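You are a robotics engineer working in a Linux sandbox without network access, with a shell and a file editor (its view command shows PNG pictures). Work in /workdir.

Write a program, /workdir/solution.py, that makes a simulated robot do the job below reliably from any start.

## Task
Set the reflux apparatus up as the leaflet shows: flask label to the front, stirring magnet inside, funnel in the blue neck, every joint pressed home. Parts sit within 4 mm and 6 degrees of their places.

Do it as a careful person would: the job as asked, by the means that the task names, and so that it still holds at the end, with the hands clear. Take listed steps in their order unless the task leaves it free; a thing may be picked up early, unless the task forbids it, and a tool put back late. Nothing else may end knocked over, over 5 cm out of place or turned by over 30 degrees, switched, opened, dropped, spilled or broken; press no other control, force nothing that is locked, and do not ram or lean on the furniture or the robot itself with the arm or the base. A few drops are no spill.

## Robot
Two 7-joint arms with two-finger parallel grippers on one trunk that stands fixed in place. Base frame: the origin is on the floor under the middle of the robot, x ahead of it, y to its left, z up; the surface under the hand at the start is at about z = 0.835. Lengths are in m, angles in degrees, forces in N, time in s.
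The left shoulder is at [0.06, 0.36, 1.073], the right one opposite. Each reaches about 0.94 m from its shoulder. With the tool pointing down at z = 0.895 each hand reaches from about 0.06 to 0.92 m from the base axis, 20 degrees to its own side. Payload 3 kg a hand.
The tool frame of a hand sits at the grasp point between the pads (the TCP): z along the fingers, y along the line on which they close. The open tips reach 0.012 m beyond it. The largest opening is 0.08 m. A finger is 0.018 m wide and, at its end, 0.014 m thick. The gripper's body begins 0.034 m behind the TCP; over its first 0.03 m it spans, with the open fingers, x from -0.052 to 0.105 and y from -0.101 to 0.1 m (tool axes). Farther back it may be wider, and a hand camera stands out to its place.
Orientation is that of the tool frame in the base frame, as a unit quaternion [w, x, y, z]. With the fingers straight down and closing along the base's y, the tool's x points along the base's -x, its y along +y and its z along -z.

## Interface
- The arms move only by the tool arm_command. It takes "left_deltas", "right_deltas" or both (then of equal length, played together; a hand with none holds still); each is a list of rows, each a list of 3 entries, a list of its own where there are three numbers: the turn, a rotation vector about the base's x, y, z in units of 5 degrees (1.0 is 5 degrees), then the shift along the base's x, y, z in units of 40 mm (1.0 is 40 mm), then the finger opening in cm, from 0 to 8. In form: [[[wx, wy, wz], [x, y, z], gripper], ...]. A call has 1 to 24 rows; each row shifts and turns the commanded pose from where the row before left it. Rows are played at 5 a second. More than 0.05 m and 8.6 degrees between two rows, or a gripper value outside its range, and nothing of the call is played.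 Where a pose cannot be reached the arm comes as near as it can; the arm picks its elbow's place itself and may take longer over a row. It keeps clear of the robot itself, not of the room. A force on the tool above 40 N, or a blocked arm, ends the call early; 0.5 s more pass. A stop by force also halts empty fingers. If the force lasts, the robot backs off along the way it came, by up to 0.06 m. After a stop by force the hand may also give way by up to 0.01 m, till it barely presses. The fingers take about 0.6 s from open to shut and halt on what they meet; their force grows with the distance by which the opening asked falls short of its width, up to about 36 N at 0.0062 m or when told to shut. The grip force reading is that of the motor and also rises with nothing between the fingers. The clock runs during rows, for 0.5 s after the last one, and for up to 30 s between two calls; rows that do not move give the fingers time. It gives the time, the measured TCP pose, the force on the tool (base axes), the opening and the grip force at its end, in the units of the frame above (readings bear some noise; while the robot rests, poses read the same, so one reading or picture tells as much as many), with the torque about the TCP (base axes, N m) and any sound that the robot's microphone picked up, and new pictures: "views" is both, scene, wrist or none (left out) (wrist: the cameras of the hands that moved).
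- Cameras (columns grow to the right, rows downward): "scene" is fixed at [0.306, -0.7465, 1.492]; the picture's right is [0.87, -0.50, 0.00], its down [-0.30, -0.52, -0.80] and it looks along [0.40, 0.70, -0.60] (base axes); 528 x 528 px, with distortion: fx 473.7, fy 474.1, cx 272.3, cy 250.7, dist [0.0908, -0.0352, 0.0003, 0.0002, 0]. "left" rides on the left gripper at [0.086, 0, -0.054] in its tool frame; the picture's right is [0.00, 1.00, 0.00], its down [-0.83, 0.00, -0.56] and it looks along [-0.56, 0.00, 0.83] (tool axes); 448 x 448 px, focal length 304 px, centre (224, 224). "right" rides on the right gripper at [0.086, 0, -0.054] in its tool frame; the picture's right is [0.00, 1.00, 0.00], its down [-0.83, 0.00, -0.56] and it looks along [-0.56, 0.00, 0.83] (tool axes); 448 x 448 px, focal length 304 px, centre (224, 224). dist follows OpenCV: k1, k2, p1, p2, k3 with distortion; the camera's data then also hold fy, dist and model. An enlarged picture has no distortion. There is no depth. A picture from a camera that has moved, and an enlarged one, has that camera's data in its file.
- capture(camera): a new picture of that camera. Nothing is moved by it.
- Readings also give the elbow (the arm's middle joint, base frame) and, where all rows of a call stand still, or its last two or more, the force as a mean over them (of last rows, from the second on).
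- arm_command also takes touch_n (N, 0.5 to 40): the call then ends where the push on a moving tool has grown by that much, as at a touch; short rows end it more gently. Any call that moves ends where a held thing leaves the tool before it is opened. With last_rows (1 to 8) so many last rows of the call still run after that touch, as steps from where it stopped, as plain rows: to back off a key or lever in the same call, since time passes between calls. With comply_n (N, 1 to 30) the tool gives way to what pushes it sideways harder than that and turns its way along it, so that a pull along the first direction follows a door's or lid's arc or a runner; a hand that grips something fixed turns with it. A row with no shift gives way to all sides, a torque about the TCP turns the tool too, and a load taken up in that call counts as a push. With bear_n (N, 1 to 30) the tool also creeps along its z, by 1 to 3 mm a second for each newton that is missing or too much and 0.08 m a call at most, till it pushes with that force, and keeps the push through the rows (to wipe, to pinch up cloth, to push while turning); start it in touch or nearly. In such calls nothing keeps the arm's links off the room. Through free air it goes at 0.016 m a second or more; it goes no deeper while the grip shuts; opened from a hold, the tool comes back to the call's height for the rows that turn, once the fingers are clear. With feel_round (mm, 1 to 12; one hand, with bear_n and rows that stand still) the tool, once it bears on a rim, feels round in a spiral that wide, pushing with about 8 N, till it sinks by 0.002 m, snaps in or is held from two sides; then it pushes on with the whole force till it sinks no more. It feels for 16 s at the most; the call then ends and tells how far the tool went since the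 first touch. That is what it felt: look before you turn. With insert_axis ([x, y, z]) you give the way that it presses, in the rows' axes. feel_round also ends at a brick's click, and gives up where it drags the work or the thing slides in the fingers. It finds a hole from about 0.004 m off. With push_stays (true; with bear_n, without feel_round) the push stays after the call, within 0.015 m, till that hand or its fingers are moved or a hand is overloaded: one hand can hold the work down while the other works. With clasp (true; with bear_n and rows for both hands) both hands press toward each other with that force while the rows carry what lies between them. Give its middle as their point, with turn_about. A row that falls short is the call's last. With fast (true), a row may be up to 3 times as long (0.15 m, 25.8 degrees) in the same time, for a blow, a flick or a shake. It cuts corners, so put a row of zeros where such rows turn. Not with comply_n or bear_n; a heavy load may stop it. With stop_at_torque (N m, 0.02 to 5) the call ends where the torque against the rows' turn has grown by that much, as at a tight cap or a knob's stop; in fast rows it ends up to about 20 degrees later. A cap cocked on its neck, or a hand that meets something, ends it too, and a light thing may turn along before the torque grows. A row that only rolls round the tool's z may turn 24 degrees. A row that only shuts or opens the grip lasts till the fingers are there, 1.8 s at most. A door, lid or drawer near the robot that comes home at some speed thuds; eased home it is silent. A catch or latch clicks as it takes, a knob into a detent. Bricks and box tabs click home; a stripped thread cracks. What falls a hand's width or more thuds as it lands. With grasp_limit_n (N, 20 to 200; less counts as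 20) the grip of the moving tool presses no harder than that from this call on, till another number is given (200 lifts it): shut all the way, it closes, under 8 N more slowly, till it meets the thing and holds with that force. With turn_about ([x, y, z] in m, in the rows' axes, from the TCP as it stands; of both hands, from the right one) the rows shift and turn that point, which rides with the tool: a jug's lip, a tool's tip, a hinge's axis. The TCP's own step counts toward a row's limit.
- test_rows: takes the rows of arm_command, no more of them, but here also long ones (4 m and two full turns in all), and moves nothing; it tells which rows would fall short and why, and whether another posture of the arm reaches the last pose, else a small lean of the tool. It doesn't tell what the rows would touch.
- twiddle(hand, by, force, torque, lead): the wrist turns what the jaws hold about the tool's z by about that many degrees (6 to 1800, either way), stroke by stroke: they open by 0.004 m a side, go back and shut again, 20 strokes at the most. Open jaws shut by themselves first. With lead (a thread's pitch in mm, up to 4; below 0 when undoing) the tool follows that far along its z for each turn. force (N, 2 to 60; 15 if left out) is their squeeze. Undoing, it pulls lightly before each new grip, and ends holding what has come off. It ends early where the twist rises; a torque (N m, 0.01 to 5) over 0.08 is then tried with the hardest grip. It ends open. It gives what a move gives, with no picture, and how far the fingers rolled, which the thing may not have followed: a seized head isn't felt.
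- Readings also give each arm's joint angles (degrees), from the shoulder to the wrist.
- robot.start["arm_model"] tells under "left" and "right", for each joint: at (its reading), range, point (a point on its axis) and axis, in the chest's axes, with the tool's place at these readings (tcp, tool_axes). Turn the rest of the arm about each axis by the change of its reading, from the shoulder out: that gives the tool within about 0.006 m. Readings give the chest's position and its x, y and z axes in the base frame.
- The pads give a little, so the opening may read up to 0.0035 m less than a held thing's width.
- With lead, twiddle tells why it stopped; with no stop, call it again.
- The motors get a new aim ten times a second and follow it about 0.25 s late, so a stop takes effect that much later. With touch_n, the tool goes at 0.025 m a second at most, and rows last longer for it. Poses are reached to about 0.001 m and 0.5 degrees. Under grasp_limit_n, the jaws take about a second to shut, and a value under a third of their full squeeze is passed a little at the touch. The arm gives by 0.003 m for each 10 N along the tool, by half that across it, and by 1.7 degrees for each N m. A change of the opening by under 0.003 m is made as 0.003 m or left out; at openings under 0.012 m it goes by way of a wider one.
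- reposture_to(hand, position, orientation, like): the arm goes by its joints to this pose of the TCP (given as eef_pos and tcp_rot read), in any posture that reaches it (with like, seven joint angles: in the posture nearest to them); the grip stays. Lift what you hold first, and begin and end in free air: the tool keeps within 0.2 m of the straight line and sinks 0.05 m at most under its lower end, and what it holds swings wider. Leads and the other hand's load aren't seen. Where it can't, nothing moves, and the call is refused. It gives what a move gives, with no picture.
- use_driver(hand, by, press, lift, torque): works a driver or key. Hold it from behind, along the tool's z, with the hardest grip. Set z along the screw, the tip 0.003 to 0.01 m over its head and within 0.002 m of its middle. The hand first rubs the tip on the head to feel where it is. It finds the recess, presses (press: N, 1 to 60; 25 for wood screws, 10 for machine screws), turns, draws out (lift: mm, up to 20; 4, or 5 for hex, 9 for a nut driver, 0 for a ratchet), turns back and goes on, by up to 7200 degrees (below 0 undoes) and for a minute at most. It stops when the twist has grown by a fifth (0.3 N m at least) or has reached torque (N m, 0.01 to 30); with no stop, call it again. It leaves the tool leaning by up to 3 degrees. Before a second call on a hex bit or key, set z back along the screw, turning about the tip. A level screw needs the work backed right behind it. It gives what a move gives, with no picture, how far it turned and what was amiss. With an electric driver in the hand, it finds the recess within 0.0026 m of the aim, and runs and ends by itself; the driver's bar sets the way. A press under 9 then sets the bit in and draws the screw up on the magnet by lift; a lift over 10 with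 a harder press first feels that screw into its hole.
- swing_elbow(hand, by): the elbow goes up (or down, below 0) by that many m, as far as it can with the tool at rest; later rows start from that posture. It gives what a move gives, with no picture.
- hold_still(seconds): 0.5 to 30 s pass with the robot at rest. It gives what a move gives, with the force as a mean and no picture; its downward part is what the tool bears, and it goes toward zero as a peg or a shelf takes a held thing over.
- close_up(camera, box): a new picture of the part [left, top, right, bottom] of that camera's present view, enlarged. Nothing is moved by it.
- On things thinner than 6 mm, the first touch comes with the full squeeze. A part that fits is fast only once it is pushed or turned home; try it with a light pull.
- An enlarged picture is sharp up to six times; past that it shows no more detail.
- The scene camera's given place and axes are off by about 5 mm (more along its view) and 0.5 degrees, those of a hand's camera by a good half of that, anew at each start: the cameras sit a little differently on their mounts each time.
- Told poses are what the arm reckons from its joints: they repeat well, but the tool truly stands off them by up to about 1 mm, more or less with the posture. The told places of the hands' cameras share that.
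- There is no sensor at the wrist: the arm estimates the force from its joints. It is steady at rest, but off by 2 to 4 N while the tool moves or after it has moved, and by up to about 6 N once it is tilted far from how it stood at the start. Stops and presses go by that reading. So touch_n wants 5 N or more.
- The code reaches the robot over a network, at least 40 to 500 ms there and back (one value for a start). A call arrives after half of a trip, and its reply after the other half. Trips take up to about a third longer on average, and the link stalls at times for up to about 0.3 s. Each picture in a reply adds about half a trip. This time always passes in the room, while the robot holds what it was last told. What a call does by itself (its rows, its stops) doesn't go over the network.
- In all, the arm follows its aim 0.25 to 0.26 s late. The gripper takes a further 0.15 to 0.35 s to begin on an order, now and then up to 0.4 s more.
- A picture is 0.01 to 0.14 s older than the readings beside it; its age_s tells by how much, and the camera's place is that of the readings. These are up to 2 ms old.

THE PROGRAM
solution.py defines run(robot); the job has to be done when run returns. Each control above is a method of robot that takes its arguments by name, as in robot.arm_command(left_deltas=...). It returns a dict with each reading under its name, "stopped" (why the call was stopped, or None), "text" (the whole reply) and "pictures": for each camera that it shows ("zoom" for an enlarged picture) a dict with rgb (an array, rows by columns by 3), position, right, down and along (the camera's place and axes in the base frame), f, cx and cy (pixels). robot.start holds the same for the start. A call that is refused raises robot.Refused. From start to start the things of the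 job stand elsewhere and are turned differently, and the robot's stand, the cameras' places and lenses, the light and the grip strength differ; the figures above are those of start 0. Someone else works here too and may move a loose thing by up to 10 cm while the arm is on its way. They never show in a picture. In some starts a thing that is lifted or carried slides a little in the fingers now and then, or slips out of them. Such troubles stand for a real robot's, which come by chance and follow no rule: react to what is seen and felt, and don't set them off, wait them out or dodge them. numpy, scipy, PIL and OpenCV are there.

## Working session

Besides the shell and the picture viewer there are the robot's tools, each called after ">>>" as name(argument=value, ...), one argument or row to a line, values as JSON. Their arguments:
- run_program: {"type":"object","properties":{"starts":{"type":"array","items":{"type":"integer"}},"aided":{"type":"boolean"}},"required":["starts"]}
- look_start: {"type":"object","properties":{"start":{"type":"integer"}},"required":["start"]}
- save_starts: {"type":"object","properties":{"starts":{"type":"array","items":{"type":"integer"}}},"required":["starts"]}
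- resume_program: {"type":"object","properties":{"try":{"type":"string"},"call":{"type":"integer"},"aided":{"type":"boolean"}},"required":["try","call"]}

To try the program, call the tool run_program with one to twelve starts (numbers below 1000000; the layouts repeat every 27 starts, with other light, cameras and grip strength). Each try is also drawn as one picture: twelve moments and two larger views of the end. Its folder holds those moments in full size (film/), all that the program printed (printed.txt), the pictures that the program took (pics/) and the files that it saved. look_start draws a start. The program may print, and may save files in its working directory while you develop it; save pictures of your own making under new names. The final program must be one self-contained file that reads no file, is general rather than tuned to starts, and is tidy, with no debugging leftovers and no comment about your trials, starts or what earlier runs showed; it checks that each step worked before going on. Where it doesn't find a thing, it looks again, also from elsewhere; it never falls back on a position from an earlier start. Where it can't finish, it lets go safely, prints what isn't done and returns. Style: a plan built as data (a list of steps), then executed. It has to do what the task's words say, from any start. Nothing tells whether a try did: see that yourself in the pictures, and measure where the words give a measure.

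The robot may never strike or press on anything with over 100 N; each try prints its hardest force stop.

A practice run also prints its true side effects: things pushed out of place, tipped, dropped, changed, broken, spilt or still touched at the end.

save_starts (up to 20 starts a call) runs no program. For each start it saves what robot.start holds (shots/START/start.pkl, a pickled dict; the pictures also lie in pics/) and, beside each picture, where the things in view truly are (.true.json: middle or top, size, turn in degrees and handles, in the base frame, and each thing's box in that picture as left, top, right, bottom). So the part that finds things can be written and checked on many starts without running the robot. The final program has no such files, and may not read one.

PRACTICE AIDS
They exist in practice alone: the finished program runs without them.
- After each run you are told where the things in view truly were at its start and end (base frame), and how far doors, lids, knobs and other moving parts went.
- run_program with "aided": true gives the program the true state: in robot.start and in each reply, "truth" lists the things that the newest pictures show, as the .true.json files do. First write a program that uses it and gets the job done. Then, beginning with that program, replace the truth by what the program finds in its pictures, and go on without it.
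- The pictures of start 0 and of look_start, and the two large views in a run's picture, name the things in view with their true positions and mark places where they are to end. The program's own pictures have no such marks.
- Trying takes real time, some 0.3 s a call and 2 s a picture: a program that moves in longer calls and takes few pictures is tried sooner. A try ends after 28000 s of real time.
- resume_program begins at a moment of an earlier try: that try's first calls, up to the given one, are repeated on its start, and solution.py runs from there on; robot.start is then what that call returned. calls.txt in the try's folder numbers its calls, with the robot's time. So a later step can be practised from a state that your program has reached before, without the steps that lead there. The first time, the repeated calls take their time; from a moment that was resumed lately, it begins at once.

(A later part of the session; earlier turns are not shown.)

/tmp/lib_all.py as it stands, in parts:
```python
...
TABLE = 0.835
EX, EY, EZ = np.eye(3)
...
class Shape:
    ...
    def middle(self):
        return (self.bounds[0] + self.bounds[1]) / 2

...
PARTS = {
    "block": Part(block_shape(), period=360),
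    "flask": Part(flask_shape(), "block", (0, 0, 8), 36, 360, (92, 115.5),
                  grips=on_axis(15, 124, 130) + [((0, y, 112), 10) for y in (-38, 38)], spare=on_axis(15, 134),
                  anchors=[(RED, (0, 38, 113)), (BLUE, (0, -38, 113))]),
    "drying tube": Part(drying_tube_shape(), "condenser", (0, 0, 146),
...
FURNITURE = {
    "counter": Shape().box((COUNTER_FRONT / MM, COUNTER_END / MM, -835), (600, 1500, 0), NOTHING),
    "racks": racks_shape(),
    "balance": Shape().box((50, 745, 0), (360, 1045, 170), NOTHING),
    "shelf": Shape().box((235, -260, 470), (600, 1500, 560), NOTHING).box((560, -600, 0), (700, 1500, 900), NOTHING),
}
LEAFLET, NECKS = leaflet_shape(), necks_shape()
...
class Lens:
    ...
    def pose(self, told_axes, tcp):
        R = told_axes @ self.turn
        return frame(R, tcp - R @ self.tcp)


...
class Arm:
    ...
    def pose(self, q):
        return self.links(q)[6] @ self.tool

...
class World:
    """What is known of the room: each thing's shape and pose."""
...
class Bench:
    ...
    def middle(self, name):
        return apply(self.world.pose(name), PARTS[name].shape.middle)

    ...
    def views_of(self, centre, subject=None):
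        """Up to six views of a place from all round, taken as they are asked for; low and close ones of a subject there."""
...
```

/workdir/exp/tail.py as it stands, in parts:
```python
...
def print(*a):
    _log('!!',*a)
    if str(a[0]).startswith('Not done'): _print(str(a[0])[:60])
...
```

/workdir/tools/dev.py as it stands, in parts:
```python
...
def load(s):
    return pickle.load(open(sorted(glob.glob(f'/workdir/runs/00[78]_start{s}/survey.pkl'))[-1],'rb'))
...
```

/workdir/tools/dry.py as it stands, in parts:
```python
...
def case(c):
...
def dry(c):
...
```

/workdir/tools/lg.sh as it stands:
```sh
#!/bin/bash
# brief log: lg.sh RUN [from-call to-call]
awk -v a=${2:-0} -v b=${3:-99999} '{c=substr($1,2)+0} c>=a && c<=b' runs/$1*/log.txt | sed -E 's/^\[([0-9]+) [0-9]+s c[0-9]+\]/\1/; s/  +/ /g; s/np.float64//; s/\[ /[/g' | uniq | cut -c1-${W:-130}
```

>>> run_program(
  starts=[90,91,92,93,94,95,96,97,98,99,100,101],
  aided=false,
)

```text
start 90: the program ran to its end; ended at 2219 s after 1263 calls; force stops 0; side effects: none; picture: runs/048_start90/film.png
truly, at the start (base frame, m): heating block middle [0.799, -0.06, 0.864], turned -179.0 degrees; stirring magnet middle [0.625, -0.44, 0.868], turned -90.0 degrees; dial thermometer middle [0.605, -0.055, 0.852], turned 129.0 degrees; three-neck flask middle [0.697, 0.115, 0.884], turned -133.0 degrees; thermometer adaptor middle [0.821, -0.181, 0.845], turned 81.0 degrees; rubber sleeve middle [0.616, -0.382, 0.872], turned -79.0 degrees; stem thermometer middle [0.776, 0.251, 0.925], turned -90.0 degrees; dropping funnel middle [0.738, -0.188, 0.849], turned 75.0 degrees; funnel stopper middle [0.66, -0.393, 0.846], turned 134.0 degrees; coil condenser middle [0.835, -0.457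, 0.848], turned -57.0 degrees; drying tube middle [0.782, -0.389, 0.847], turned -91.0 degrees; vented bung middle [0.843, -0.313, 0.845], turned -7.0 degrees; leaflet middle [1.029, -0.273, 0.968], turned -91.0 degrees
truly, at the end (base frame, m): heating block middle [0.72, -0.043, 0.864], turned -92.0 degrees; stirring magnet middle [0.717, -0.041, 0.851], turned 94.0 degrees; dial thermometer middle [0.661, -0.091, 0.886], turned 111.0 degrees; three-neck flask middle [0.721, -0.043, 0.911], turned -92.0 degrees; thermometer adaptor middle [0.72, -0.08, 0.968], turned -122.0 degrees; rubber sleeve middle [0.72, -0.08, 0.992], turned -81.0 degrees; stem thermometer middle [0.72, -0.08, 0.96], turned -168.0 degrees; dropping funnel middle [0.72, -0.004, 1.014], turned -92.0 degrees; coil condenser middle [0.73, -0.043, 1.035], turned -91.0 degrees
truly, parts that move: bench balance tare key slides from 0 (shut) to 2 (open) mm: -0 at the start, -0 to -0 on the way, -0 at the end; weighing drawer slides from 0 (shut) to 350 (open) mm: 0 at the start, 0 to 0 on the way, 0 at the end; spares drawer slides from 0 (shut) to 350 (open) mm: 0 at the start, 0 to 0 on the way, 0 at the end

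start 91: the program ran to its end; ended at 2371 s after 1510 calls; force stops 0; side effects: none; picture: runs/048_start91/film.png
truly, at the start (base frame, m): heating block middle [0.823, -0.092, 0.864], turned 93.0 degrees; stirring magnet middle [0.632, -0.421, 0.868], turned -172.0 degrees; dial thermometer middle [0.853, 0.25, 0.852], turned -163.0 degrees; three-neck flask middle [0.793, 0.061, 0.884], turned -18.0 degrees; thermometer adaptor middle [0.584, -0.435, 0.845], turned -128.0 degrees; rubber sleeve middle [0.625, -0.294, 0.872], turned -59.0 degrees; stem thermometer middle [0.776, 0.251, 0.925], turned -90.0 degrees; dropping funnel middle [0.737, -0.202, 0.849], turned -82.0 degrees; funnel stopper middle [0.569, -0.227, 0.845], turned 157.0 degrees; coil condenser middle [0.821, -0.313, 0.848], turned 148.0 degrees; drying tube middle [0.629, -0.167, 0.847], turned -37.0 degrees; vented bung middle [0.698, -0.1, 0.845], turned 174.0 degrees; bench balance tare key middle [0.703, 0.471, 0.939], slid to -0.0 (shut 0.0, open 0.002)
truly, at the end (base frame, m): heating block middle [0.756, -0.094, 0.864], turned -91.0 degrees; stirring magnet middle [0.763, -0.076, 0.851], turned 84.0 degrees; dial thermometer middle [0.698, -0.144, 0.886], turned 90.0 degrees; three-neck flask middle [0.758, -0.094, 0.911], turned -90.0 degrees; thermometer adaptor middle [0.758, -0.132, 0.968], turned -119.0 degrees; rubber sleeve middle [0.758, -0.132, 0.992], turned 116.0 degrees; stem thermometer middle [0.758, -0.132, 0.96], turned 161.0 degrees; dropping funnel middle [0.756, -0.056, 1.014], turned -91.0 degrees; funnel stopper middle [0.758, -0.056, 1.08], turned 135.0 degrees; coil condenser middle [0.767, -0.095, 1.035], turned -92.0 degrees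; drying tube middle [0.758, -0.094, 1.143], turned 121.0 degrees; vented bung middle [0.758, -0.094, 1.189], turned 74.0 degrees
truly, parts that move: bench balance tare key slides from 0 (shut) to 2 (open) mm: -0 at the start, -0 to -0 on the way, -0 at the end; weighing drawer slides from 0 (shut) to 350 (open) mm: 0 at the start, 0 to 0 on the way, 0 at the end; spares drawer slides from 0 (shut) to 350 (open) mm: 0 at the start, 0 to 0 on the way, 0 at the end

start 92: the program ran to its end; ended at 1767 s after 1165 calls; force stops 0; side effects: none; picture: runs/048_start92/film.png
truly, at the start (base frame, m): heating block middle [0.644, -0.056, 0.864], turned -175.0 degrees; stirring magnet middle [0.625, -0.39, 0.868], turned -90.0 degrees; dial thermometer middle [0.586, 0.139, 0.852], turned -137.0 degrees; three-neck flask middle [0.722, 0.175, 0.902], turned -62.0 degrees; thermometer adaptor middle [0.699, 0.055, 0.845], turned 61.0 degrees; rubber sleeve middle [0.62, -0.309, 0.872], turned -77.0 degrees; stem thermometer middle [0.776, 0.301, 0.925], turned -90.0 degrees; dropping funnel middle [0.733, -0.21, 0.917], turned -90.0 degrees; funnel stopper middle [0.677, -0.226, 0.847], turned 105.0 degrees; coil condenser middle [0.823, 0.0, 0.848], turned 36.0 degrees; drying tube middle [0.824, -0.36, 0.847], turned 134.0 degrees; vented bung middle [0.827, -0.311, 0.845], turned 1.0 degrees; bench balance tare key middle [0.703, 0.521, 0.939], slid to -0.0 (shut 0.0, open 0.002)
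truly, at the end (base frame, m): heating block middle [0.676, -0.049, 0.864], turned -91.0 degrees; stirring magnet middle [0.678, -0.048, 0.851], turned 79.0 degrees; dial thermometer middle [0.619, -0.098, 0.886], turned 45.0 degrees; three-neck flask middle [0.677, -0.049, 0.911], turned -91.0 degrees; thermometer adaptor middle [0.677, -0.087, 0.968], turned 69.0 degrees; rubber sleeve middle [0.677, -0.087, 0.992], turned 163.0 degrees; stem thermometer middle [0.677, -0.087, 0.96], turned -33.0 degrees; dropping funnel middle [0.675, -0.01, 1.014], turned -92.0 degrees; funnel stopper middle [0.678, -0.011, 1.08], turned 104.0 degrees; coil condenser middle [0.686, -0.049, 1.035], turned -92.0 degrees; drying tube middle [0.677, -0.049, 1.143], turned -60.0 degrees; vented bung middle [0.677, -0.049, 1.189], turned -89.0 degrees; bench balance tare key middle [0.703, 0.521, 0.939], slid to -0.0 (shut 0.0, open 0.002)
truly, parts that move: bench balance tare key slides from 0 (shut) to 2 (open) mm: -0 at the start, -0 to -0 on the way, -0 at the end; weighing drawer slides from 0 (shut) to 350 (open) mm: 0 at the start, 0 to 0 on the way, 0 at the end

start 93: the program ran to its end; ended at 1728 s after 1038 calls; force stops 1, the hardest at 40 N; side effects: none; picture: runs/048_start93/film.png
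truly, at the start (base frame, m): heating block middle [0.811, -0.207, 0.864], turned -131.0 degrees; stirring magnet middle [0.625, -0.54, 0.868], turned -90.0 degrees; dial thermometer middle [0.901, -0.045, 0.852], turned -19.0 degrees; three-neck flask middle [0.642, -0.036, 0.884], turned -80.0 degrees; thermometer adaptor middle [0.657, -0.143, 0.845], turned -179.0 degrees; rubber sleeve middle [0.614, -0.492, 0.872], turned -85.0 degrees; stem thermometer middle [0.776, 0.151, 0.925], turned -90.0 degrees; dropping funnel middle [0.679, -0.476, 0.849], turned 11.0 degrees; funnel stopper middle [0.834, -0.554, 0.845], turned -32.0 degrees; coil condenser middle [0.601, -0.241, 0.848], turned -102.0 degrees; drying tube middle [0.822, -0.332, 0.847], turned 27.0 degrees; vented bung middle [0.751, -0.064, 0.845], turned -129.0 degrees; bench balance tare key middle [0.703, 0.371, 0.939], slid to -0.0 (shut 0.0, open 0.002)
truly, at the end (base frame, m): heating block middle [0.636, -0.082, 0.864], turned -90.0 degrees; stirring magnet middle [0.637, -0.082, 0.851], turned -90.0 degrees; dial thermometer middle [0.58, -0.133, 0.886], turned 128.0 degrees; three-neck flask middle [0.637, -0.082, 0.911], turned -90.0 degrees; thermometer adaptor middle [0.637, -0.12, 0.968], turned -69.0 degrees; rubber sleeve middle [0.637, -0.12, 0.992], turned -99.0 degrees; stem thermometer middle [0.637, -0.12, 0.96], turned -170.0 degrees; dropping funnel middle [0.634, -0.044, 1.014], turned -90.0 degrees; funnel stopper middle [0.637, -0.044, 1.08], turned -91.0 degrees; coil condenser middle [0.646, -0.082, 1.035], turned -90.0 degrees; drying tube middle [0.637, -0.082, 1.143], turned -55.0 degrees; vented bung middle [0.637, -0.082, 1.189], turned -135.0 degrees; bench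 balance tare key middle [0.703, 0.371, 0.939], slid to -0.0 (shut 0.0, open 0.002)
truly, parts that move: bench balance tare key slides from 0 (shut) to 2 (open) mm: -0 at the start, -0 to -0 on the way, -0 at the end; spares drawer slides from 0 (shut) to 350 (open) mm: 0 at the start, 0 to 0 on the way, 0 at the end; weighing drawer slides from 0 (shut) to 350 (open) mm: 0 at the start, 0 to 0 on the way, 0 at the end

start 94: the program ran to its end; ended at 1970 s after 1163 calls; force stops 0; side effects: none; picture: runs/048_start94/film.png
truly, at the start (base frame, m): heating block middle [0.887, 0.113, 0.864], turned 95.0 degrees; stirring magnet middle [0.625, -0.39, 0.868], turned -90.0 degrees; dial thermometer middle [0.768, 0.377, 0.852], turned 79.0 degrees; three-neck flask middle [0.67, 0.226, 0.884], turned 131.0 degrees; thermometer adaptor middle [0.811, -0.139, 0.845], turned -117.0 degrees; rubber sleeve middle [0.638, -0.327, 0.872], turned -92.0 degrees; stem thermometer middle [0.776, 0.301, 0.925], turned -90.0 degrees; dropping funnel middle [0.75, -0.139, 0.85], turned 71.0 degrees; funnel stopper middle [0.587, -0.028, 0.845], turned -161.0 degrees; coil condenser middle [0.579, -0.144, 0.848], turned -7.0 degrees; drying tube middle [0.806, -0.392, 0.847], turned -111.0 degrees; vented bung middle [0.815, -0.301, 0.845], turned -82.0 degrees; bench balance tare key middle [0.703, 0.521, 0.939], slid to -0.0 (shut 0.0, open 0.002); bench balance middle [0.83, 0.605, 0.918], turned -90.0 degrees
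truly, at the end (base frame, m): heating block middle [0.653, 0.032, 0.864], turned -92.0 degrees; stirring magnet middle [0.654, 0.032, 0.851], turned -93.0 degrees; dial thermometer middle [0.596, -0.018, 0.886], turned 122.0 degrees; three-neck flask middle [0.655, 0.032, 0.911], turned -91.0 degrees; thermometer adaptor middle [0.654, -0.005, 0.968], turned -26.0 degrees; rubber sleeve middle [0.654, -0.005, 0.992], turned -33.0 degrees; stem thermometer middle [0.654, -0.005, 0.96], turned 77.0 degrees; dropping funnel middle [0.653, 0.07, 1.014], turned -93.0 degrees; funnel stopper middle [0.656, 0.07, 1.08], turned 113.0 degrees; coil condenser middle [0.664, 0.032, 1.035], turned -92.0 degrees; drying tube middle [0.655, 0.032, 1.143], turned -81.0 degrees; vented bung middle [0.655, 0.032, 1.189], turned -77.0 degrees; bench balance tare key middle [0.703, 0.521, 0.939], slid to -0.0 (shut 0.0, open 0.002)
truly, parts that move: bench balance tare key slides from 0 (shut) to 2 (open) mm: -0 at the start, -0 to -0 on the way, -0 at the end; weighing drawer slides from 0 (shut) to 350 (open) mm: 0 at the start, 0 to 0 on the way, 0 at the end; spares drawer slides from 0 (shut) to 350 (open) mm: 0 at the start, 0 to 0 on the way, 0 at the end

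start 95: the program ran to its end; ended at 2434 s after 1267 calls; force stops 2, the hardest at 40 N; side effects: none; picture: runs/048_start95/film.png
truly, at the start (base frame, m): heating block middle [0.807, -0.021, 0.864], turned -118.0 degrees; stirring magnet middle [0.625, -0.44, 0.868], turned -90.0 degrees; dial thermometer middle [0.788, 0.204, 0.852], turned 115.0 degrees; three-neck flask middle [0.692, 0.146, 0.884], turned -175.0 degrees; thermometer adaptor middle [0.578, -0.454, 0.845], turned -29.0 degrees; rubber sleeve middle [0.673, -0.384, 0.845], turned 81.0 degrees; stem thermometer middle [0.776, 0.251, 0.925], turned -90.0 degrees; dropping funnel middle [0.773, -0.145, 0.849], turned 49.0 degrees; funnel stopper middle [0.631, -0.11, 0.845], turned -172.0 degrees; coil condenser middle [0.564, -0.2, 0.848], turned 119.0 degrees; drying tube middle [0.681, -0.324, 0.847], turned 3.0 degrees; vented bung middle [0.705, -0.149, 0.845], turned 136.0 degrees; bench balance tare key middle [0.703, 0.471, 0.939], slid to -0.0 (shut 0.0, open 0.002); bench balance middle [0.83, 0.555, 0.918], turned -90.0 degrees
truly, at the end (base frame, m): heating block middle [0.701, 0.014, 0.864], turned -91.0 degrees; stirring magnet middle [0.704, 0.014, 0.851], turned 87.0 degrees; dial thermometer middle [0.644, -0.038, 0.886], turned 92.0 degrees; three-neck flask middle [0.703, 0.014, 0.911], turned -91.0 degrees; thermometer adaptor middle [0.702, -0.024, 0.968], turned -81.0 degrees; rubber sleeve middle [0.702, -0.024, 0.992], turned -156.0 degrees; stem thermometer middle [0.702, -0.024, 0.96], turned 138.0 degrees; dropping funnel middle [0.701, 0.052, 1.014], turned -92.0 degrees; funnel stopper middle [0.704, 0.052, 1.08], turned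 101.0 degrees; coil condenser middle [0.712, 0.014, 1.035], turned -92.0 degrees; drying tube middle [0.703, 0.014, 1.143], turned -113.0 degrees; vented bung middle [0.703, 0.014, 1.189], turned -145.0 degrees; bench balance tare key middle [0.703, 0.471, 0.939], slid to -0.0 (shut 0.0, open 0.002)
truly, parts that move: bench balance tare key slides from 0 (shut) to 2 (open) mm: -0 at the start, -0 to -0 on the way, -0 at the end; weighing drawer slides from 0 (shut) to 350 (open) mm: 0 at the start, 0 to 0 on the way, 0 at the end; spares drawer slides from 0 (shut) to 350 (open) mm: 0 at the start, 0 to 0 on the way, 0 at the end

start 96: the program ran to its end; ended at 1683 s after 1112 calls; force stops 1, the hardest at 40 N; side effects: none; picture: runs/048_start96/film.png
truly, at the start (base frame, m): heating block middle [0.661, -0.177, 0.864], turned 108.0 degrees; stirring magnet middle [0.625, -0.54, 0.868], turned -90.0 degrees; dial thermometer middle [0.833, -0.262, 0.845], turned -180.0 degrees; three-neck flask middle [0.643, 0.029, 0.902], turned -49.0 degrees; thermometer adaptor middle [0.796, -0.356, 0.845], turned -61.0 degrees; rubber sleeve middle [0.623, -0.494, 0.872], turned -75.0 degrees; stem thermometer middle [0.776, 0.151, 0.925], turned -90.0 degrees; dropping funnel middle [0.733, -0.36, 0.917], turned -90.0 degrees; funnel stopper middle [0.925, -0.537, 0.845], turned 71.0 degrees; coil condenser middle [0.812, -0.08, 0.848], turned 174.0 degrees; drying tube middle [0.665, -0.393, 0.847], turned -84.0 degrees; vented bung middle [0.822, -0.473, 0.845], turned -124.0 degrees; bench balance tare key middle [0.703, 0.371, 0.939], slid to -0.0 (shut 0.0, open 0.002); bench balance middle [0.83, 0.455, 0.918], turned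 -90.0 degrees
truly, at the end (base frame, m): heating block middle [0.638, -0.076, 0.864], turned -92.0 degrees; stirring magnet middle [0.648, -0.073, 0.851], turned -63.0 degrees; dial thermometer middle [0.58, -0.127, 0.886], turned -163.0 degrees; three-neck flask middle [0.64, -0.076, 0.911], turned -92.0 degrees; thermometer adaptor middle [0.639, -0.114, 0.968], turned -61.0 degrees; rubber sleeve middle [0.639, -0.114, 0.992], turned 25.0 degrees; stem thermometer middle [0.639, -0.114, 0.96], turned 140.0 degrees; dropping funnel middle [0.638, -0.038, 1.014], turned -92.0 degrees; funnel stopper middle [0.641, -0.038, 1.08], turned -161.0 degrees; coil condenser middle [0.649, -0.076, 1.035], turned -93.0 degrees; drying tube middle [0.64, -0.076, 1.143], turned -44.0 degrees; vented bung middle [0.64, -0.076, 1.189], turned -137.0 degrees
truly, parts that move: bench balance tare key slides from 0 (shut) to 2 (open) mm: -0 at the start, -0 to -0 on the way, -0 at the end; weighing drawer slides from 0 (shut) to 350 (open) mm: 0 at the start, 0 to 0 on the way, 0 at the end; spares drawer slides from 0 (shut) to 350 (open) mm: 0 at the start, 0 to 0 on the way, 0 at the end

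start 97: the program ran to its end; ended at 1739 s after 1115 calls; force stops 0; side effects: none; picture: runs/048_start97/film.png
truly, at the start (base frame, m): heating block middle [0.787, -0.068, 0.864], turned 167.0 degrees; stirring magnet middle [0.636, -0.458, 0.868], turned 127.0 degrees; dial thermometer middle [0.602, 0.23, 0.852], turned -129.0 degrees; three-neck flask middle [0.715, 0.149, 0.902], turned -95.0 degrees; thermometer adaptor middle [0.671, 0.015, 0.845], turned -94.0 degrees; rubber sleeve middle [0.614, -0.413, 0.872], turned -87.0 degrees; stem thermometer middle [0.776, 0.251, 0.925], turned -90.0 degrees; dropping funnel middle [0.738, -0.365, 0.903], turned 80.0 degrees; funnel stopper middle [0.66, -0.338, 0.845], turned -72.0 degrees; coil condenser middle [0.589, -0.13, 0.848], turned -161.0 degrees; drying tube middle [0.803, -0.188, 0.847], turned 1.0 degrees; vented bung middle [0.615, 0.021, 0.845], turned 9.0 degrees; bench balance tare key middle [0.703, 0.471, 0.939], slid to -0.0 (shut 0.0, open 0.002)
truly, at the end (base frame, m): heating block middle [0.754, -0.098, 0.864], turned -90.0 degrees; stirring magnet middle [0.756, -0.098, 0.851], turned -92.0 degrees; dial thermometer middle [0.697, -0.149, 0.886], turned 92.0 degrees; three-neck flask middle [0.756, -0.098, 0.911], turned -90.0 degrees; thermometer adaptor middle [0.755, -0.136, 0.968], turned -80.0 degrees; rubber sleeve middle [0.755, -0.136, 0.992], turned -68.0 degrees; stem thermometer middle [0.755, -0.136, 0.96], turned -32.0 degrees; dropping funnel middle [0.754, -0.06, 1.014], turned -90.0 degrees; funnel stopper middle [0.756, -0.06, 1.08], turned 14.0 degrees; coil condenser middle [0.765, -0.098, 1.035], turned -90.0 degrees; drying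 tube middle [0.756, -0.098, 1.143], turned -118.0 degrees; vented bung middle [0.756, -0.098, 1.189], turned 133.0 degrees
truly, parts that move: bench balance tare key slides from 0 (shut) to 2 (open) mm: -0 at the start, -0 to -0 on the way, -0 at the end; weighing drawer slides from 0 (shut) to 350 (open) mm: 0 at the start, 0 to 0 on the way, 0 at the end; spares drawer slides from 0 (shut) to 350 (open) mm: 0 at the start, 0 to 0 on the way, 0 at the end

start 98: the program ran to its end; ended at 1883 s after 1239 calls; force stops 0; side effects: none; picture: runs/048_start98/film.png
truly, at the start (base frame, m): heating block middle [0.777, -0.047, 0.864], turned 57.0 degrees; stirring magnet middle [0.614, -0.401, 0.868], turned -65.0 degrees; dial thermometer middle [0.71, 0.36, 0.852], turned 63.0 degrees; three-neck flask middle [0.679, 0.164, 0.884], turned -5.0 degrees; thermometer adaptor middle [0.827, -0.356, 0.845], turned -18.0 degrees; rubber sleeve middle [0.617, -0.319, 0.872], turned 27.0 degrees; stem thermometer middle [0.776, 0.301, 0.925], turned -90.0 degrees; dropping funnel middle [0.733, -0.21, 0.917], turned -90.0 degrees; funnel stopper middle [0.652, -0.011, 0.845], turned 56.0 degrees; coil condenser middle [0.68, -0.274, 0.848], turned 0.0 degrees; drying tube middle [0.781, -0.396, 0.847], turned 86.0 degrees; vented bung middle [0.611, 0.054, 0.845], turned 142.0 degrees; bench balance tare key middle [0.703, 0.521, 0.939], slid to -0.0 (shut 0.0, open 0.002)
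truly, at the end (base frame, m): heating block middle [0.734, 0.008, 0.864], turned -89.0 degrees; stirring magnet middle [0.747, 0.005, 0.851], turned -2.0 degrees; dial thermometer middle [0.678, -0.044, 0.886], turned -166.0 degrees; three-neck flask middle [0.736, 0.008, 0.911], turned -90.0 degrees; thermometer adaptor middle [0.736, -0.03, 0.968], turned -129.0 degrees; rubber sleeve middle [0.736, -0.03, 0.992], turned -135.0 degrees; stem thermometer middle [0.736, -0.03, 0.96], turned 171.0 degrees; dropping funnel middle [0.733, 0.046, 1.014], turned -92.0 degrees; coil condenser middle [0.745, 0.008, 1.035], turned -90.0 degrees; drying tube middle [0.736, 0.008, 1.143], turned -95.0 degrees; vented bung middle [0.736, 0.008, 1.189], turned -110.0 degrees; bench balance tare key middle [0.703, 0.521, 0.939], slid to -0.0 (shut 0.0, open 0.002)
truly, parts that move: bench balance tare key slides from 0 (shut) to 2 (open) mm: -0 at the start, -0 to -0 on the way, -0 at the end; spares drawer slides from 0 (shut) to 350 (open) mm: 0 at the start, 0 to 0 on the way, 0 at the end; weighing drawer slides from 0 (shut) to 350 (open) mm: 0 at the start, 0 to 0 on the way, 0 at the end

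start 99: the program ran to its end; ended at 1384 s after 947 calls; force stops 2, the hardest at 40 N; side effects: none; picture: runs/048_start99/film.png
truly, at the start (base frame, m): heating block middle [0.577, -0.244, 0.864], turned 106.0 degrees; stirring magnet middle [0.575, -0.59, 0.868], turned -90.0 degrees; dial thermometer middle [0.618, 0.183, 0.852], turned -84.0 degrees; three-neck flask middle [0.592, -0.038, 0.902], turned -96.0 degrees; thermometer adaptor middle [0.795, -0.46, 0.845], turned -66.0 degrees; rubber sleeve middle [0.566, -0.544, 0.872], turned -85.0 degrees; stem thermometer middle [0.726, 0.101, 0.925], turned -90.0 degrees; dropping funnel middle [0.683, -0.41, 0.917], turned -90.0 degrees; funnel stopper middle [0.707, -0.335, 0.845], turned -49.0 degrees; coil condenser middle [0.792, -0.252, 0.848], turned 150.0 degrees; drying tube middle [0.721, -0.246, 0.847], turned -179.0 degrees; vented bung middle [0.784, -0.394, 0.845], turned 49.0 degrees; bench balance tare key middle [0.653, 0.321, 0.939], slid to -0.0 (shut 0.0, open 0.002)
truly, at the end (base frame, m): heating block middle [0.686, -0.172, 0.864], turned -90.0 degrees; dial thermometer middle [0.631, -0.225, 0.886], turned 89.0 degrees; three-neck flask middle [0.688, -0.172, 0.911], turned -90.0 degrees; thermometer adaptor middle [0.688, -0.21, 0.968], turned -129.0 degrees; rubber sleeve middle [0.688, -0.21, 0.992], turned 98.0 degrees; stem thermometer middle [0.688, -0.21, 0.96], turned -20.0 degrees; dropping funnel middle [0.686, -0.134, 1.014], turned -92.0 degrees; funnel stopper middle [0.688, -0.134, 1.08], turned -130.0 degrees; coil condenser middle [0.697, -0.172, 1.035], turned -92.0 degrees; drying tube middle [0.688, -0.172, 1.143], turned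 -136.0 degrees; vented bung middle [0.688, -0.172, 1.189], turned 160.0 degrees
truly, parts that move: bench balance tare key slides from 0 (shut) to 2 (open) mm: -0 at the start, -0 to -0 on the way, -0 at the end; weighing drawer slides from 0 (shut) to 350 (open) mm: 0 at the start, 0 to 0 on the way, 0 at the end; spares drawer slides from 0 (shut) to 350 (open) mm: 0 at the start, 0 to 0 on the way, 0 at the end

start 100: the program ran to its end; ended at 1918 s after 1102 calls; force stops 0; side effects: none; picture: runs/048_start100/film.png
truly, at the start (base frame, m): heating block middle [0.787, -0.058, 0.864], turned 23.0 degrees; stirring magnet middle [0.625, -0.39, 0.868], turned -90.0 degrees; dial thermometer middle [0.797, 0.098, 0.852], turned -88.0 degrees; three-neck flask middle [0.648, 0.168, 0.884], turned -8.0 degrees; thermometer adaptor middle [0.678, -0.297, 0.845], turned -116.0 degrees; rubber sleeve middle [0.615, -0.35, 0.872], turned -85.0 degrees; stem thermometer middle [0.776, 0.301, 0.925], turned -90.0 degrees; dropping funnel middle [0.733, -0.21, 0.917], turned -90.0 degrees; funnel stopper middle [0.811, -0.334, 0.845], turned -120.0 degrees; coil condenser middle [0.561, -0.152, 0.848], turned -178.0 degrees; drying tube middle [0.832, -0.249, 0.847], turned -9.0 degrees; vented bung middle [0.58, 0.038, 0.845], turned 166.0 degrees; bench balance tare key middle [0.703, 0.521, 0.939], slid to -0.0 (shut 0.0, open 0.002)
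truly, at the end (base frame, m): heating block middle [0.683, -0.056, 0.864], turned -89.0 degrees; stirring magnet middle [0.692, -0.047, 0.851], turned 52.0 degrees; dial thermometer middle [0.629, -0.11, 0.886], turned 100.0 degrees; three-neck flask middle [0.685, -0.056, 0.911], turned -90.0 degrees; thermometer adaptor middle [0.684, -0.094, 0.968], turned -99.0 degrees; rubber sleeve middle [0.684, -0.094, 0.992], turned -109.0 degrees; stem thermometer middle [0.684, -0.094, 0.96], turned 171.0 degrees; dropping funnel middle [0.682, -0.018, 1.014], turned -88.0 degrees; funnel stopper middle [0.685, -0.018, 1.08], turned -139.0 degrees; coil condenser middle [0.694, -0.056, 1.035], turned -92.0 degrees; drying tube middle [0.685, -0.056, 1.143], turned -62.0 degrees; vented bung middle [0.685, -0.056, 1.189], turned -96.0 degrees
truly, parts that move: bench balance tare key slides from 0 (shut) to 2 (open) mm: -0 at the start, -0 to -0 on the way, -0 at the end; weighing drawer slides from 0 (shut) to 350 (open) mm: 0 at the start, 0 to 0 on the way, 0 at the end; spares drawer slides from 0 (shut) to 350 (open) mm: 0 at the start, 0 to 0 on the way, 0 at the end

start 101: the program ran to its end; ended at 3588 s after 2008 calls; force stops 1, the hardest at 45 N; side effects: none; picture: runs/048_start101/film.png
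truly, at the start (base frame, m): heating block middle [0.834, -0.076, 0.864], turned 176.0 degrees; stirring magnet middle [0.625, -0.54, 0.868], turned -90.0 degrees; dial thermometer middle [0.71, 0.191, 0.852], turned -100.0 degrees; three-neck flask middle [0.681, -0.002, 0.902], turned -74.0 degrees; thermometer adaptor middle [0.838, -0.225, 0.845], turned 141.0 degrees; rubber sleeve middle [0.636, -0.491, 0.872], turned -93.0 degrees; stem thermometer middle [0.776, 0.151, 0.925], turned -90.0 degrees; dropping funnel middle [0.733, -0.36, 0.917], turned -90.0 degrees; funnel stopper middle [0.831, -0.547, 0.845], turned -33.0 degrees; coil condenser middle [0.571, -0.462, 0.848], turned 2.0 degrees; drying tube middle [0.688, -0.464, 0.847], turned 95.0 degrees; vented bung middle [0.699, -0.172, 0.845], turned 2.0 degrees; bench balance tare key middle [0.703, 0.371, 0.939], slid to -0.0 (shut 0.0, open 0.002)
truly, at the end (base frame, m): heating block middle [0.676, -0.178, 0.864], turned -91.0 degrees; stirring magnet middle [0.686, -0.187, 0.851], turned -6.0 degrees; dial thermometer middle [0.62, -0.23, 0.886], turned 94.0 degrees; three-neck flask middle [0.678, -0.178, 0.911], turned -91.0 degrees; thermometer adaptor middle [0.678, -0.216, 0.968], turned -55.0 degrees; rubber sleeve middle [0.678, -0.216, 0.992], turned 140.0 degrees; stem thermometer middle [0.678, -0.216, 0.96], turned -158.0 degrees; dropping funnel middle [0.732, -0.36, 0.917], turned -101.0 degrees; funnel stopper middle [0.831, -0.547, 0.845], turned -33.0 degrees; coil condenser middle [0.571, -0.462, 0.848], turned 2.0 degrees; drying tube middle [0.688, -0.464, 0.847], turned 95.0 degrees; vented bung middle [0.609, 0.238, 0.845], turned -170.0 degrees; bench balance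 tare key middle [0.703, 0.371, 0.939], slid to -0.0 (shut 0.0, open 0.002)
truly, parts that move: bench balance tare key slides from 0 (shut) to 2 (open) mm: -0 at the start, -0 to -0 on the way, -0 at the end; spares drawer slides from 0 (shut) to 350 (open) mm: 0 at the start, 0 to 0 on the way, 0 at the end; weighing drawer slides from 0 (shut) to 350 (open) mm: 0 at the start, 0 to 0 on the way, 0 at the end
Not done, because the funnel is not to be found: funnel into
```

```bash
cd /workdir; for s in 90 91 92 93 94 95 96 97 98 99 100; do echo "== $s $(grep END runs/048_start$s/log.txt | cut -c1-60)"; grep -E '!!|40 N|reversed|changed 0.00' runs/048_start$s/log.txt | cut -c1-110 | uniq -f3 | head -6; done; W=130 tools/lg.sh 048_start101 | grep -vE " gw |refit|host" | grep -E "funnel|!!|STOP" | head -50
```

```text
== 90 [1263 2219s c467] END real 3971s open 0 rss 293
[260 510s c202] !! Trouble the dial does not stand in its well
[273 532s c206] !! Replan the plan no longer fits
== 91 [1510 2371s c519] END real 4251s open 0 rss 318
[920 1505s c395] !! Replan the plan no longer fits
== 92 [1165 1767s c412] END real 3676s open 0 rss 294
[240 435s c225] !! Trouble the dial is not where it was
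== 93 [1038 1728s c402] END real 3526s open 0 rss 303
[403 739s c254]   STOP arm_command stopped in row 1 (on the tool passed its limit at 40 N (the readings are fr
[403 739s c254] !! Trouble the fingers missed the adaptor
[695 1211s c323] !! Trouble the right arm was stopped on its way (stopped (right hand): the held thing left th
[695 1211s c323] !! Trouble the funnel has slipped out of the fingers
== 94 [1163 1970s c462] END real 3776s open 0 rss 297
[174 359s c195] !! Replan the plan no longer fits
[223 466s c220] !! NoWay the left hand finds no free way
[240 504s c231] !! Trouble the dial has moved
[249 521s c237] !! Replan the plan no longer fits
== 95 [1267 2434s c510] END real 4215s open 0 rss 300
[426 866s c276]   STOP arm_command stopped in row 2 ( on the tool passed its limit at 40 N (the readings are f
[470 975s c312] !! Replan the plan no longer fits
[478 994s c318]   STOP arm_command stopped in row 3 ( on the tool passed its limit at 40 N (the readings are f
== 96 [1112 1683s c458] END real 3686s open 0 rss 296
[853 1321s c416]   STOP arm_command stopped in row 4 ( on the tool passed its limit at 40 N (the readings are 
== 97 [1115 1739s c423] END real 3552s open 0 rss 299
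[632 1022s c318] !! Replan the plan no longer fits
== 98 [1239 1883s c499] END real 3853s open 0 rss 290
[310 570s c265] !! Trouble the dial has slipped out of the fingers
== 99 [946 1384s c363] END real 3059s open 0 rss 306
[139 256s c168]   STOP arm_command stopped in row 9 ( on the tool passed its limit at 40 N (the readings are f
[154 293s c177]   STOP arm_command stopped in row 16 e on the tool passed its limit at 40 N (the readings are 
[889 1307s c354] !! NoWay reposture_to was refused (it found no way there; nothing moved)
== 100 [1102 1918s c410] END real 3831s open 0 rss 298
[742 1338s c350] !! Replan the plan no longer fits
39 search funnel 14 q0.57 m0.43 [733.5 -359.5 918.5] [-0.01 0. 1. ] 180 
131 search funnel 14 q0.56 m0.42 [733.4 -359.6 918.7] [-0.01 -0. 1. ] -180 
335 STOP reposture_to stopped (right hanool passed its limit at 45 N (the readings are from after the stop) {}
335 !! Trouble the right arm was stopped on its way (stopped (right hand): the force on the tool passed its limit at 45 N (the rea
754 STOP arm_command stopped in row 3 ( TOUCH {'right': [0.5, 0.7, -1.5]}
755 STOP arm_command stopped in row 3 (nd bears again, or is held from two sides {'right': [-1.0, 0.9, -0.1]}
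756 STOP arm_command stopped in row 3 (nd bears again, or is held from two sides {'right': [2.0, 1.2, 2.3]}
757 !! Trouble the adaptor does not go into the flask
1404 STEP funnel into the blue neck
1480 search funnel 14 q0.56 m0.41 [733.3 -359.3 918.5] [-0.01 -0. 1. ] 169 
1481 !! Trouble the funnel is not to be found
1554 search funnel 14 q0.59 m0.45 [733.5 -359.6 917.9] [-0.01 0. 1. ] 169 
1555 !! Trouble the funnel is not to be found
1630 search funnel 14 q0.56 m0.44 [733.2 -359.5 918.2] [-0.01 -0. 1. ] 169 
1631 !! Trouble the funnel is not to be found
1703 search funnel 14 q0.55 m0.40 [733.3 -359.6 918.3] [-0.01 0. 1. ] 168 
1704 !! Trouble the funnel is not to be found
1779 search funnel 14 q0.56 m0.41 [733.3 -359.7 918.4] [-0.01 0.01 1. ] 168 
1780 !! Trouble the funnel is not to be found
1855 search funnel 14 q0.54 m0.39 [733.3 -359.5 918.4] [-0.01 0. 1. ] 169 
1856 !! Trouble the funnel is not to be found
1930 search funnel 14 q0.52 m0.37 [733.1 -359.6 918.6] [-0.01 0. 1. ] 169 
1931 !! Trouble the funnel is not to be found
2002 search funnel 14 q0.53 m0.40 [733.2 -359.5 918.4] [-0.01 0.01 1. ] 168 
2003 !! Trouble the funnel is not to be found
2003 !! Not done, because the funnel is not to be found: funnel into the blue neck; stopper into the funnel; condenser into the mi
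```

```bash
cd /workdir && W=150 tools/lg.sh 048_start101 0 1480 | grep -vE " gw |refit|host" | grep -E "STEP|search|!!|goal|STOP rep|take|put_down" | sed -n '1,200p' | awk '$1<140 || ($1>300 && $1<420) || $1>1400 || /STEP|!!/' | cut -c1-130 | head -70; sed -n 60,112p src/f_world.py | grep -n "def misfit" -A16; grep -h "search funnel" runs/04[378]_*/log.txt | grep -v "^\[1[4-9]" | awk '{print $6,$7,$8}' | tr '\n' ';'
```

```text
0 STEP find the parts
39 search block 14 q0.73 m0.73 [833.1 -77.8 864.4] [-0. -0. 1.] 85 
39 search flask 14 q0.69 m0.51 [680.4 -1.9 903.5] [0. 0. 1.] -164 
39 search drying tube 14 q0.67 m0.57 [688.4 -464.1 847.2] [0.08 -1. 0. ] -176 
39 search thermometer 14 q0.81 m0.72 [775.3 150.3 925.9] [0.02 0.02 1. ] -111 
39 search bung 14 q0.82 m0.74 [698.5 -172.1 846.6] [-0.97 -0.04 0.22] 2 
39 search stopper 14 q0.78 m0.69 [831.3 -547.1 846.2] [-0.96 0.08 0.28] -37 
39 search sleeve 14 q0.70 m0.63 [637. -490.9 871.2] [0. -0. 1.] -9 
39 search condenser 14 q0.82 m0.70 [571.6 -461.2 848.8] [-0.03 1. -0. ] -178 
39 search funnel 14 q0.57 m0.43 [733.5 -359.5 918.5] [-0.01 0. 1. ] 180 
39 search adaptor 14 q0.96 m0.79 [837.2 -224.5 846.2] [0.78 -0.62 0.01] 142 
39 search dial 14 q0.91 m0.79 [709.9 190.2 852.4] [-0.98 0.18 -0.04] 170 
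39 search magnet 14 q0.66 m0.54 [625.3 -540.7 868.7] [-0.02 1. 0.01] -117 
56 search thermometer 3 q0.74 m0.62 [775.8 150.5 926. ] [0.01 0.01 1. ] -121 
131 search funnel 14 q0.56 m0.42 [733.4 -359.6 918.7] [-0.01 -0. 1. ] -180 
132 STEP set the heating block up
132 goal [675.4 -180.7 836.1] ['bung']
132 take bung right tilt2 cost0.30 key(False, 28, 0) open41
211 STEP flask into the block, label to the front
266 STEP dial thermometer into the block's well
306 search dial 3 q0.77 m0.66 [660.8 31. 852.8] [-1. 0.02 -0.04] 178 
306 take dial left tilt47 cost0.18 key(False, 18, 0) open52
335 STOP reposture_to stopped (right hanool passed its limit at 45 N (the readings are from after the stop) {}
335 !! Trouble the right arm was stopped on its way (stopped (right hand): the force on the tool passed its limit at 45 N (the rea
370 STEP stirring magnet into the flask
370 take magnet right tilt0 cost1.03 key(False, 17, 0) open30
444 STEP adaptor into the red neck
757 !! Trouble the adaptor does not go into the flask
1189 STEP sleeve onto the adaptor
1244 STEP stem thermometer through the sleeve
1384 STEP flask set straight for the tall parts
1404 STEP funnel into the blue neck
1480 search funnel 14 q0.56 m0.41 [733.3 -359.3 918.5] [-0.01 -0. 1. ] 169 
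32:    def misfit(self, name, T, yielding=()):
33-        """How far a pose is from resting on something: 0 if it just touches, 0.1 for each 4 mm afloat or sunk.
34-
35-        yielding: the things that it may have pushed away.
36-        """
37-        skin = apply(T, PARTS[name].shape.skin(0.005))
38-        afloat = self.without(name, "leaflet", "shelf", "balance").clearance(skin)
39-        sunk = -self.without(name, *yielding).clearance(skin)
40-        return max(afloat - 2 * MM, sunk - 2 * MM, 0) * 25
41-
42-    def hand_gap(self, tools, openings, cap=0.02):
43-        """How far the gripper stays from the things at each pose; its body is given 6 mm more than the fingers."""
44-        openings = np.broadcast_to(openings, len(tools))
45-        if len(tools) > 400:
46-            return np.concatenate([self.hand_gap(tools[k:k + 400], openings[k:k + 400], cap) for k in range(0, len(tools), 400)])
47-        spread = (openings[:, None] * HAND_SPREAD)[..., None] * EY
48-        heads = apply(tools, HAND_POINTS[:, 0] + spread)[:, :, None]
14 q0.87 m0.75;3 q0.87 m0.74;3 q0.87 m0.75;14 q0.82 m0.69;3 q0.82 m0.69;14 q0.84 m0.74;14 q0.68 m0.50;3 q0.59 m0.39;3 q0.79 m0.64;14 q0.64 m0.45;14 q0.56 m0.42;14 q0.64 m0.42;3 q0.67 m0.46;14 q0.53 m0.38;3 q0.52 m0.36;14 q0.63 m0.46;3 q0.62 m0.43;14 q0.84 m0.76;14 q0.62 m0.22;3 q0.65 m0.41;14 q0.59 m0.41;3 q0.51 m0.34;14 q0.56 m0.41;3 q0.50 m0.35;3 q0.77 m0.66;14 q0.54 m0.36;3 q0.57 m0.39;14 q0.86 m0.77;3 q0.74 m0.64;3 q0.72 m0.62;14 q0.67 m0.49;3 q0.55 m0.20;6 q0.55 m0.34;14 q0.73 m0.54;14 q0.60 m0.40;3 q0.62 m0.40;3 q0.86 m0.70;14 q0.84 m0.75;3 q0.80 m0.64;14 q0.66 m0.48;3 q0.60 m0.42;3 q0.82 m0.66;14 q0.38 m0.28;3 q0.74 m0.41;6 q0.74 m0.48;14 q0.79 m0.61;14 q0.88 m0.78;3 q0.84 m0.72;14 q0.85 m0.75;3 q0.85 m0.72;3 q0.78 m0.66;3 q0.86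 m0.73;3 q0.79 m0.63;14 q0.64 m0.44;3 q0.59 m0.37;14 q0.57 m0.43;14 q0.56 m0.42;14 q0.53 m0.40;14 q0.85 m0.72;3 q0.75 m0.62;14 q0.90 m0.79;3 q0.82 m0.64;3 q0.80 m0.68;3 q0.82 m0.65;14 q0.67 m0.51;3 q0.53 m0.36;14 q0.85 m0.74;3 q0.80 m0.70;3 q0.77 m0.60;14 q0.82 m0.69;3 q0.76 m0.64;3 q0.78 m0.66;14 q0.87 m0.77;3 q0.77 m0.65;14 q0.61 m0.44;3 q0.61 m0.41;3 q0.78 m0.64;14 q0.57 m0.38;3 q0.58 m0.42;3 q0.82 m0.63;14 q0.51 m0.38;3 q0.45 m0.31;14 q0.62 m0.41;3 q0.68 m0.47;
```

```bash
cd /workdir && W=130 tools/lg.sh 048_start101 444 1189 | grep -vE " gw |refit" | cut -c1-120 | head -50; cat > /tmp/d4.py <<'EOF'
import sys
sys.argv=['x']
exec(open('/workdir/tools/dry.py').read())
d=pickle.load(open('/workdir/runs/048_start101/search_56.pkl','rb'))
W=World({n:(PARTS[n].shape if n in PARTS else FURNITURE.get(n,LEAFLET),T) for n,T in d['poses'].items()})
j,k=case('048_start101/ck_132.pkl');j.world=W;j.lost={'funnel'}
print(W.pose('racks')[:3,3],TABLE)
for h in (0.03,0.045):
    print(h,len(list(j.views_of(j.middle('funnel')*(1,1,0)+(TABLE+h)*EZ))))
EOF
OMP_NUM_THREADS=1 python3 -W ignore /tmp/d4.py
```

```text
444 STEP adaptor into the red neck
444 take adaptor right tilt0 cost0.58 key(False, 82, 0) open41
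462 held adaptor q0.79 tip [-0.6 0.3 -0. ] 1.0d w18.5 
484 host flask q0.71 [0.71 0.76 0.67 0.77] [0.2 0.6 0.2] 0.1d
485 held adaptor q0.80 tip [-2.1 0.6 1.1] 1.6d w18.5 
496 host flask q0.71 [0.66 0.77 0.72 0.74] [-0.1 0.4 0.3] 0.0d
497 held adaptor q0.82 tip [0.1 0.6 0.3] 0.1d w18.5 
508 host flask q0.71 [0.71 0.75 0.67 0.76] [-0.1 0.1 0.1] 0.1d
509 held adaptor q0.81 tip [-0.1 0. 0.9] 0.3d w18.5 
520 host flask q0.72 [0.68 0.77 0.72 0.75] [0. -0.3 -0.4] 0.0d
521 held adaptor q0.80 tip [-0.2 -0.3 -1.3] 0.3d w18.5 
534 host flask q0.71 [0.67 0.77 0.71 0.75] [0.1 0.2 0.2] 0.0d
535 held adaptor q0.80 tip [0.1 -0.1 -0.9] 0.4d w18.5 
546 host flask q0.71 [0.71 0.76 0.67 0.78] [0. -0.1 -0. ] 0.0d
547 held adaptor q0.81 tip [0. -0.1 0.1] 0.2d w18.5 
558 host flask q0.71 [0.66 0.77 0.71 0.75] [0.1 0.1 0.2] 0.1d
559 held adaptor q0.81 tip [0.1 0. 0. ] 0.0d w18.5 
570 host flask q0.71 [0.71 0.75 0.68 0.77] [-0. -0. -0.1] 0.1d
571 held adaptor q0.81 tip [-0. -0.2 -0.3] 0.1d w18.5 
584 host flask q0.74 [0.77 0.76 0.67 0.77] [0. 0.3 0.2] 0.1d
585 held adaptor q0.72 tip [0.1 0.3 0.3] 0.2d w18.5 
596 host flask q0.73 [0.66 0.78 0.75 0.76] [-0. -0.4 -0.8] 0.1d
597 held adaptor q0.71 tip [-0.2 -0.5 -0.7] 0.3d w18.5 
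608 host flask q0.74 [0.76 0.76 0.68 0.79] [-0.1 0. 0. ] 0.0d
609 held adaptor q0.70 tip [0. 0.2 -0.1] 0.1d w18.5 
620 host flask q0.74 [0.67 0.79 0.77 0.78] [0. 0.1 0.3] 0.0d
621 held adaptor q0.72 tip [0.3 -0. 0.2] 0.2d w18.5 
632 host flask q0.71 [0.7 0.75 0.68 0.75] [-0. 0.1 0.3] 0.1d
633 held adaptor q0.81 tip [-0.1 0.1 0. ] 0.0d w18.5 
644 host flask q0.71 [0.67 0.77 0.71 0.76] [0.1 -0.1 -0.2] 0.0d
645 held adaptor q0.81 tip [-0.1 0. 0.1] 0.1d w18.5 
656 host flask q0.71 [0.72 0.76 0.67 0.75] [-0. -0. -0.1] 0.0d
657 held adaptor q0.80 tip [-0. 0.3 0. ] 0.3d w18.5 
668 host flask q0.71 [0.67 0.75 0.71 0.76] [-0. 0.2 0.2] 0.0d
669 held adaptor q0.80 tip [0.1 -0.2 -0.2] 0.2d w18.5 
682 host flask q0.71 [0.72 0.76 0.67 0.72] [-0. -0.1 -0. ] 0.1d
683 held adaptor q0.76 tip [-0.3 0.1 0.6] 0.3d w18.5 
694 host flask q0.72 [0.69 0.72 0.72 0.75] [0.1 0. 0.2] 0.1d
695 held adaptor q0.77 tip [0.3 0. 0.3] 0.1d w18.5 
706 host flask q0.71 [0.71 0.75 0.68 0.73] [0.1 0. -0.2] 0.0d
707 held adaptor q0.77 tip [0. -0.5 -0.3] 0.2d w18.5 
718 host flask q0.72 [0.67 0.73 0.75 0.76] [-0.1 -0.1 -0.1] 0.1d
719 held adaptor q0.76 tip [-0.2 0.3 0.8] 0.2d w18.5 
732 host flask q0.76 [0.74 0.73 0.77 0.77] [-0. -0. -0.] 0.1d
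733 held adaptor q0.73 tip [0.6 -0.2 -0.9] 0.3d w18.5 
744 host flask q0.74 [0.77 0.77 0.67 0.78] [-0.1 0. 0.1] 0.0d
745 held adaptor q0.72 tip [-0.2 -0. 0.1] 0.1d w18.5 
746 lined right tilt90 cost0.20 keyNone open40
753 sunk tip-seat [0.2 -0.1 32.2] 5.7d w18.5
754 STOP arm_command stopped in row 3 ( TOUCH {'right': [0.5, 0.7, -1.5]}
[ 0.625 -0.441  0.836] 0.835
0.03 0
0.045 6
```

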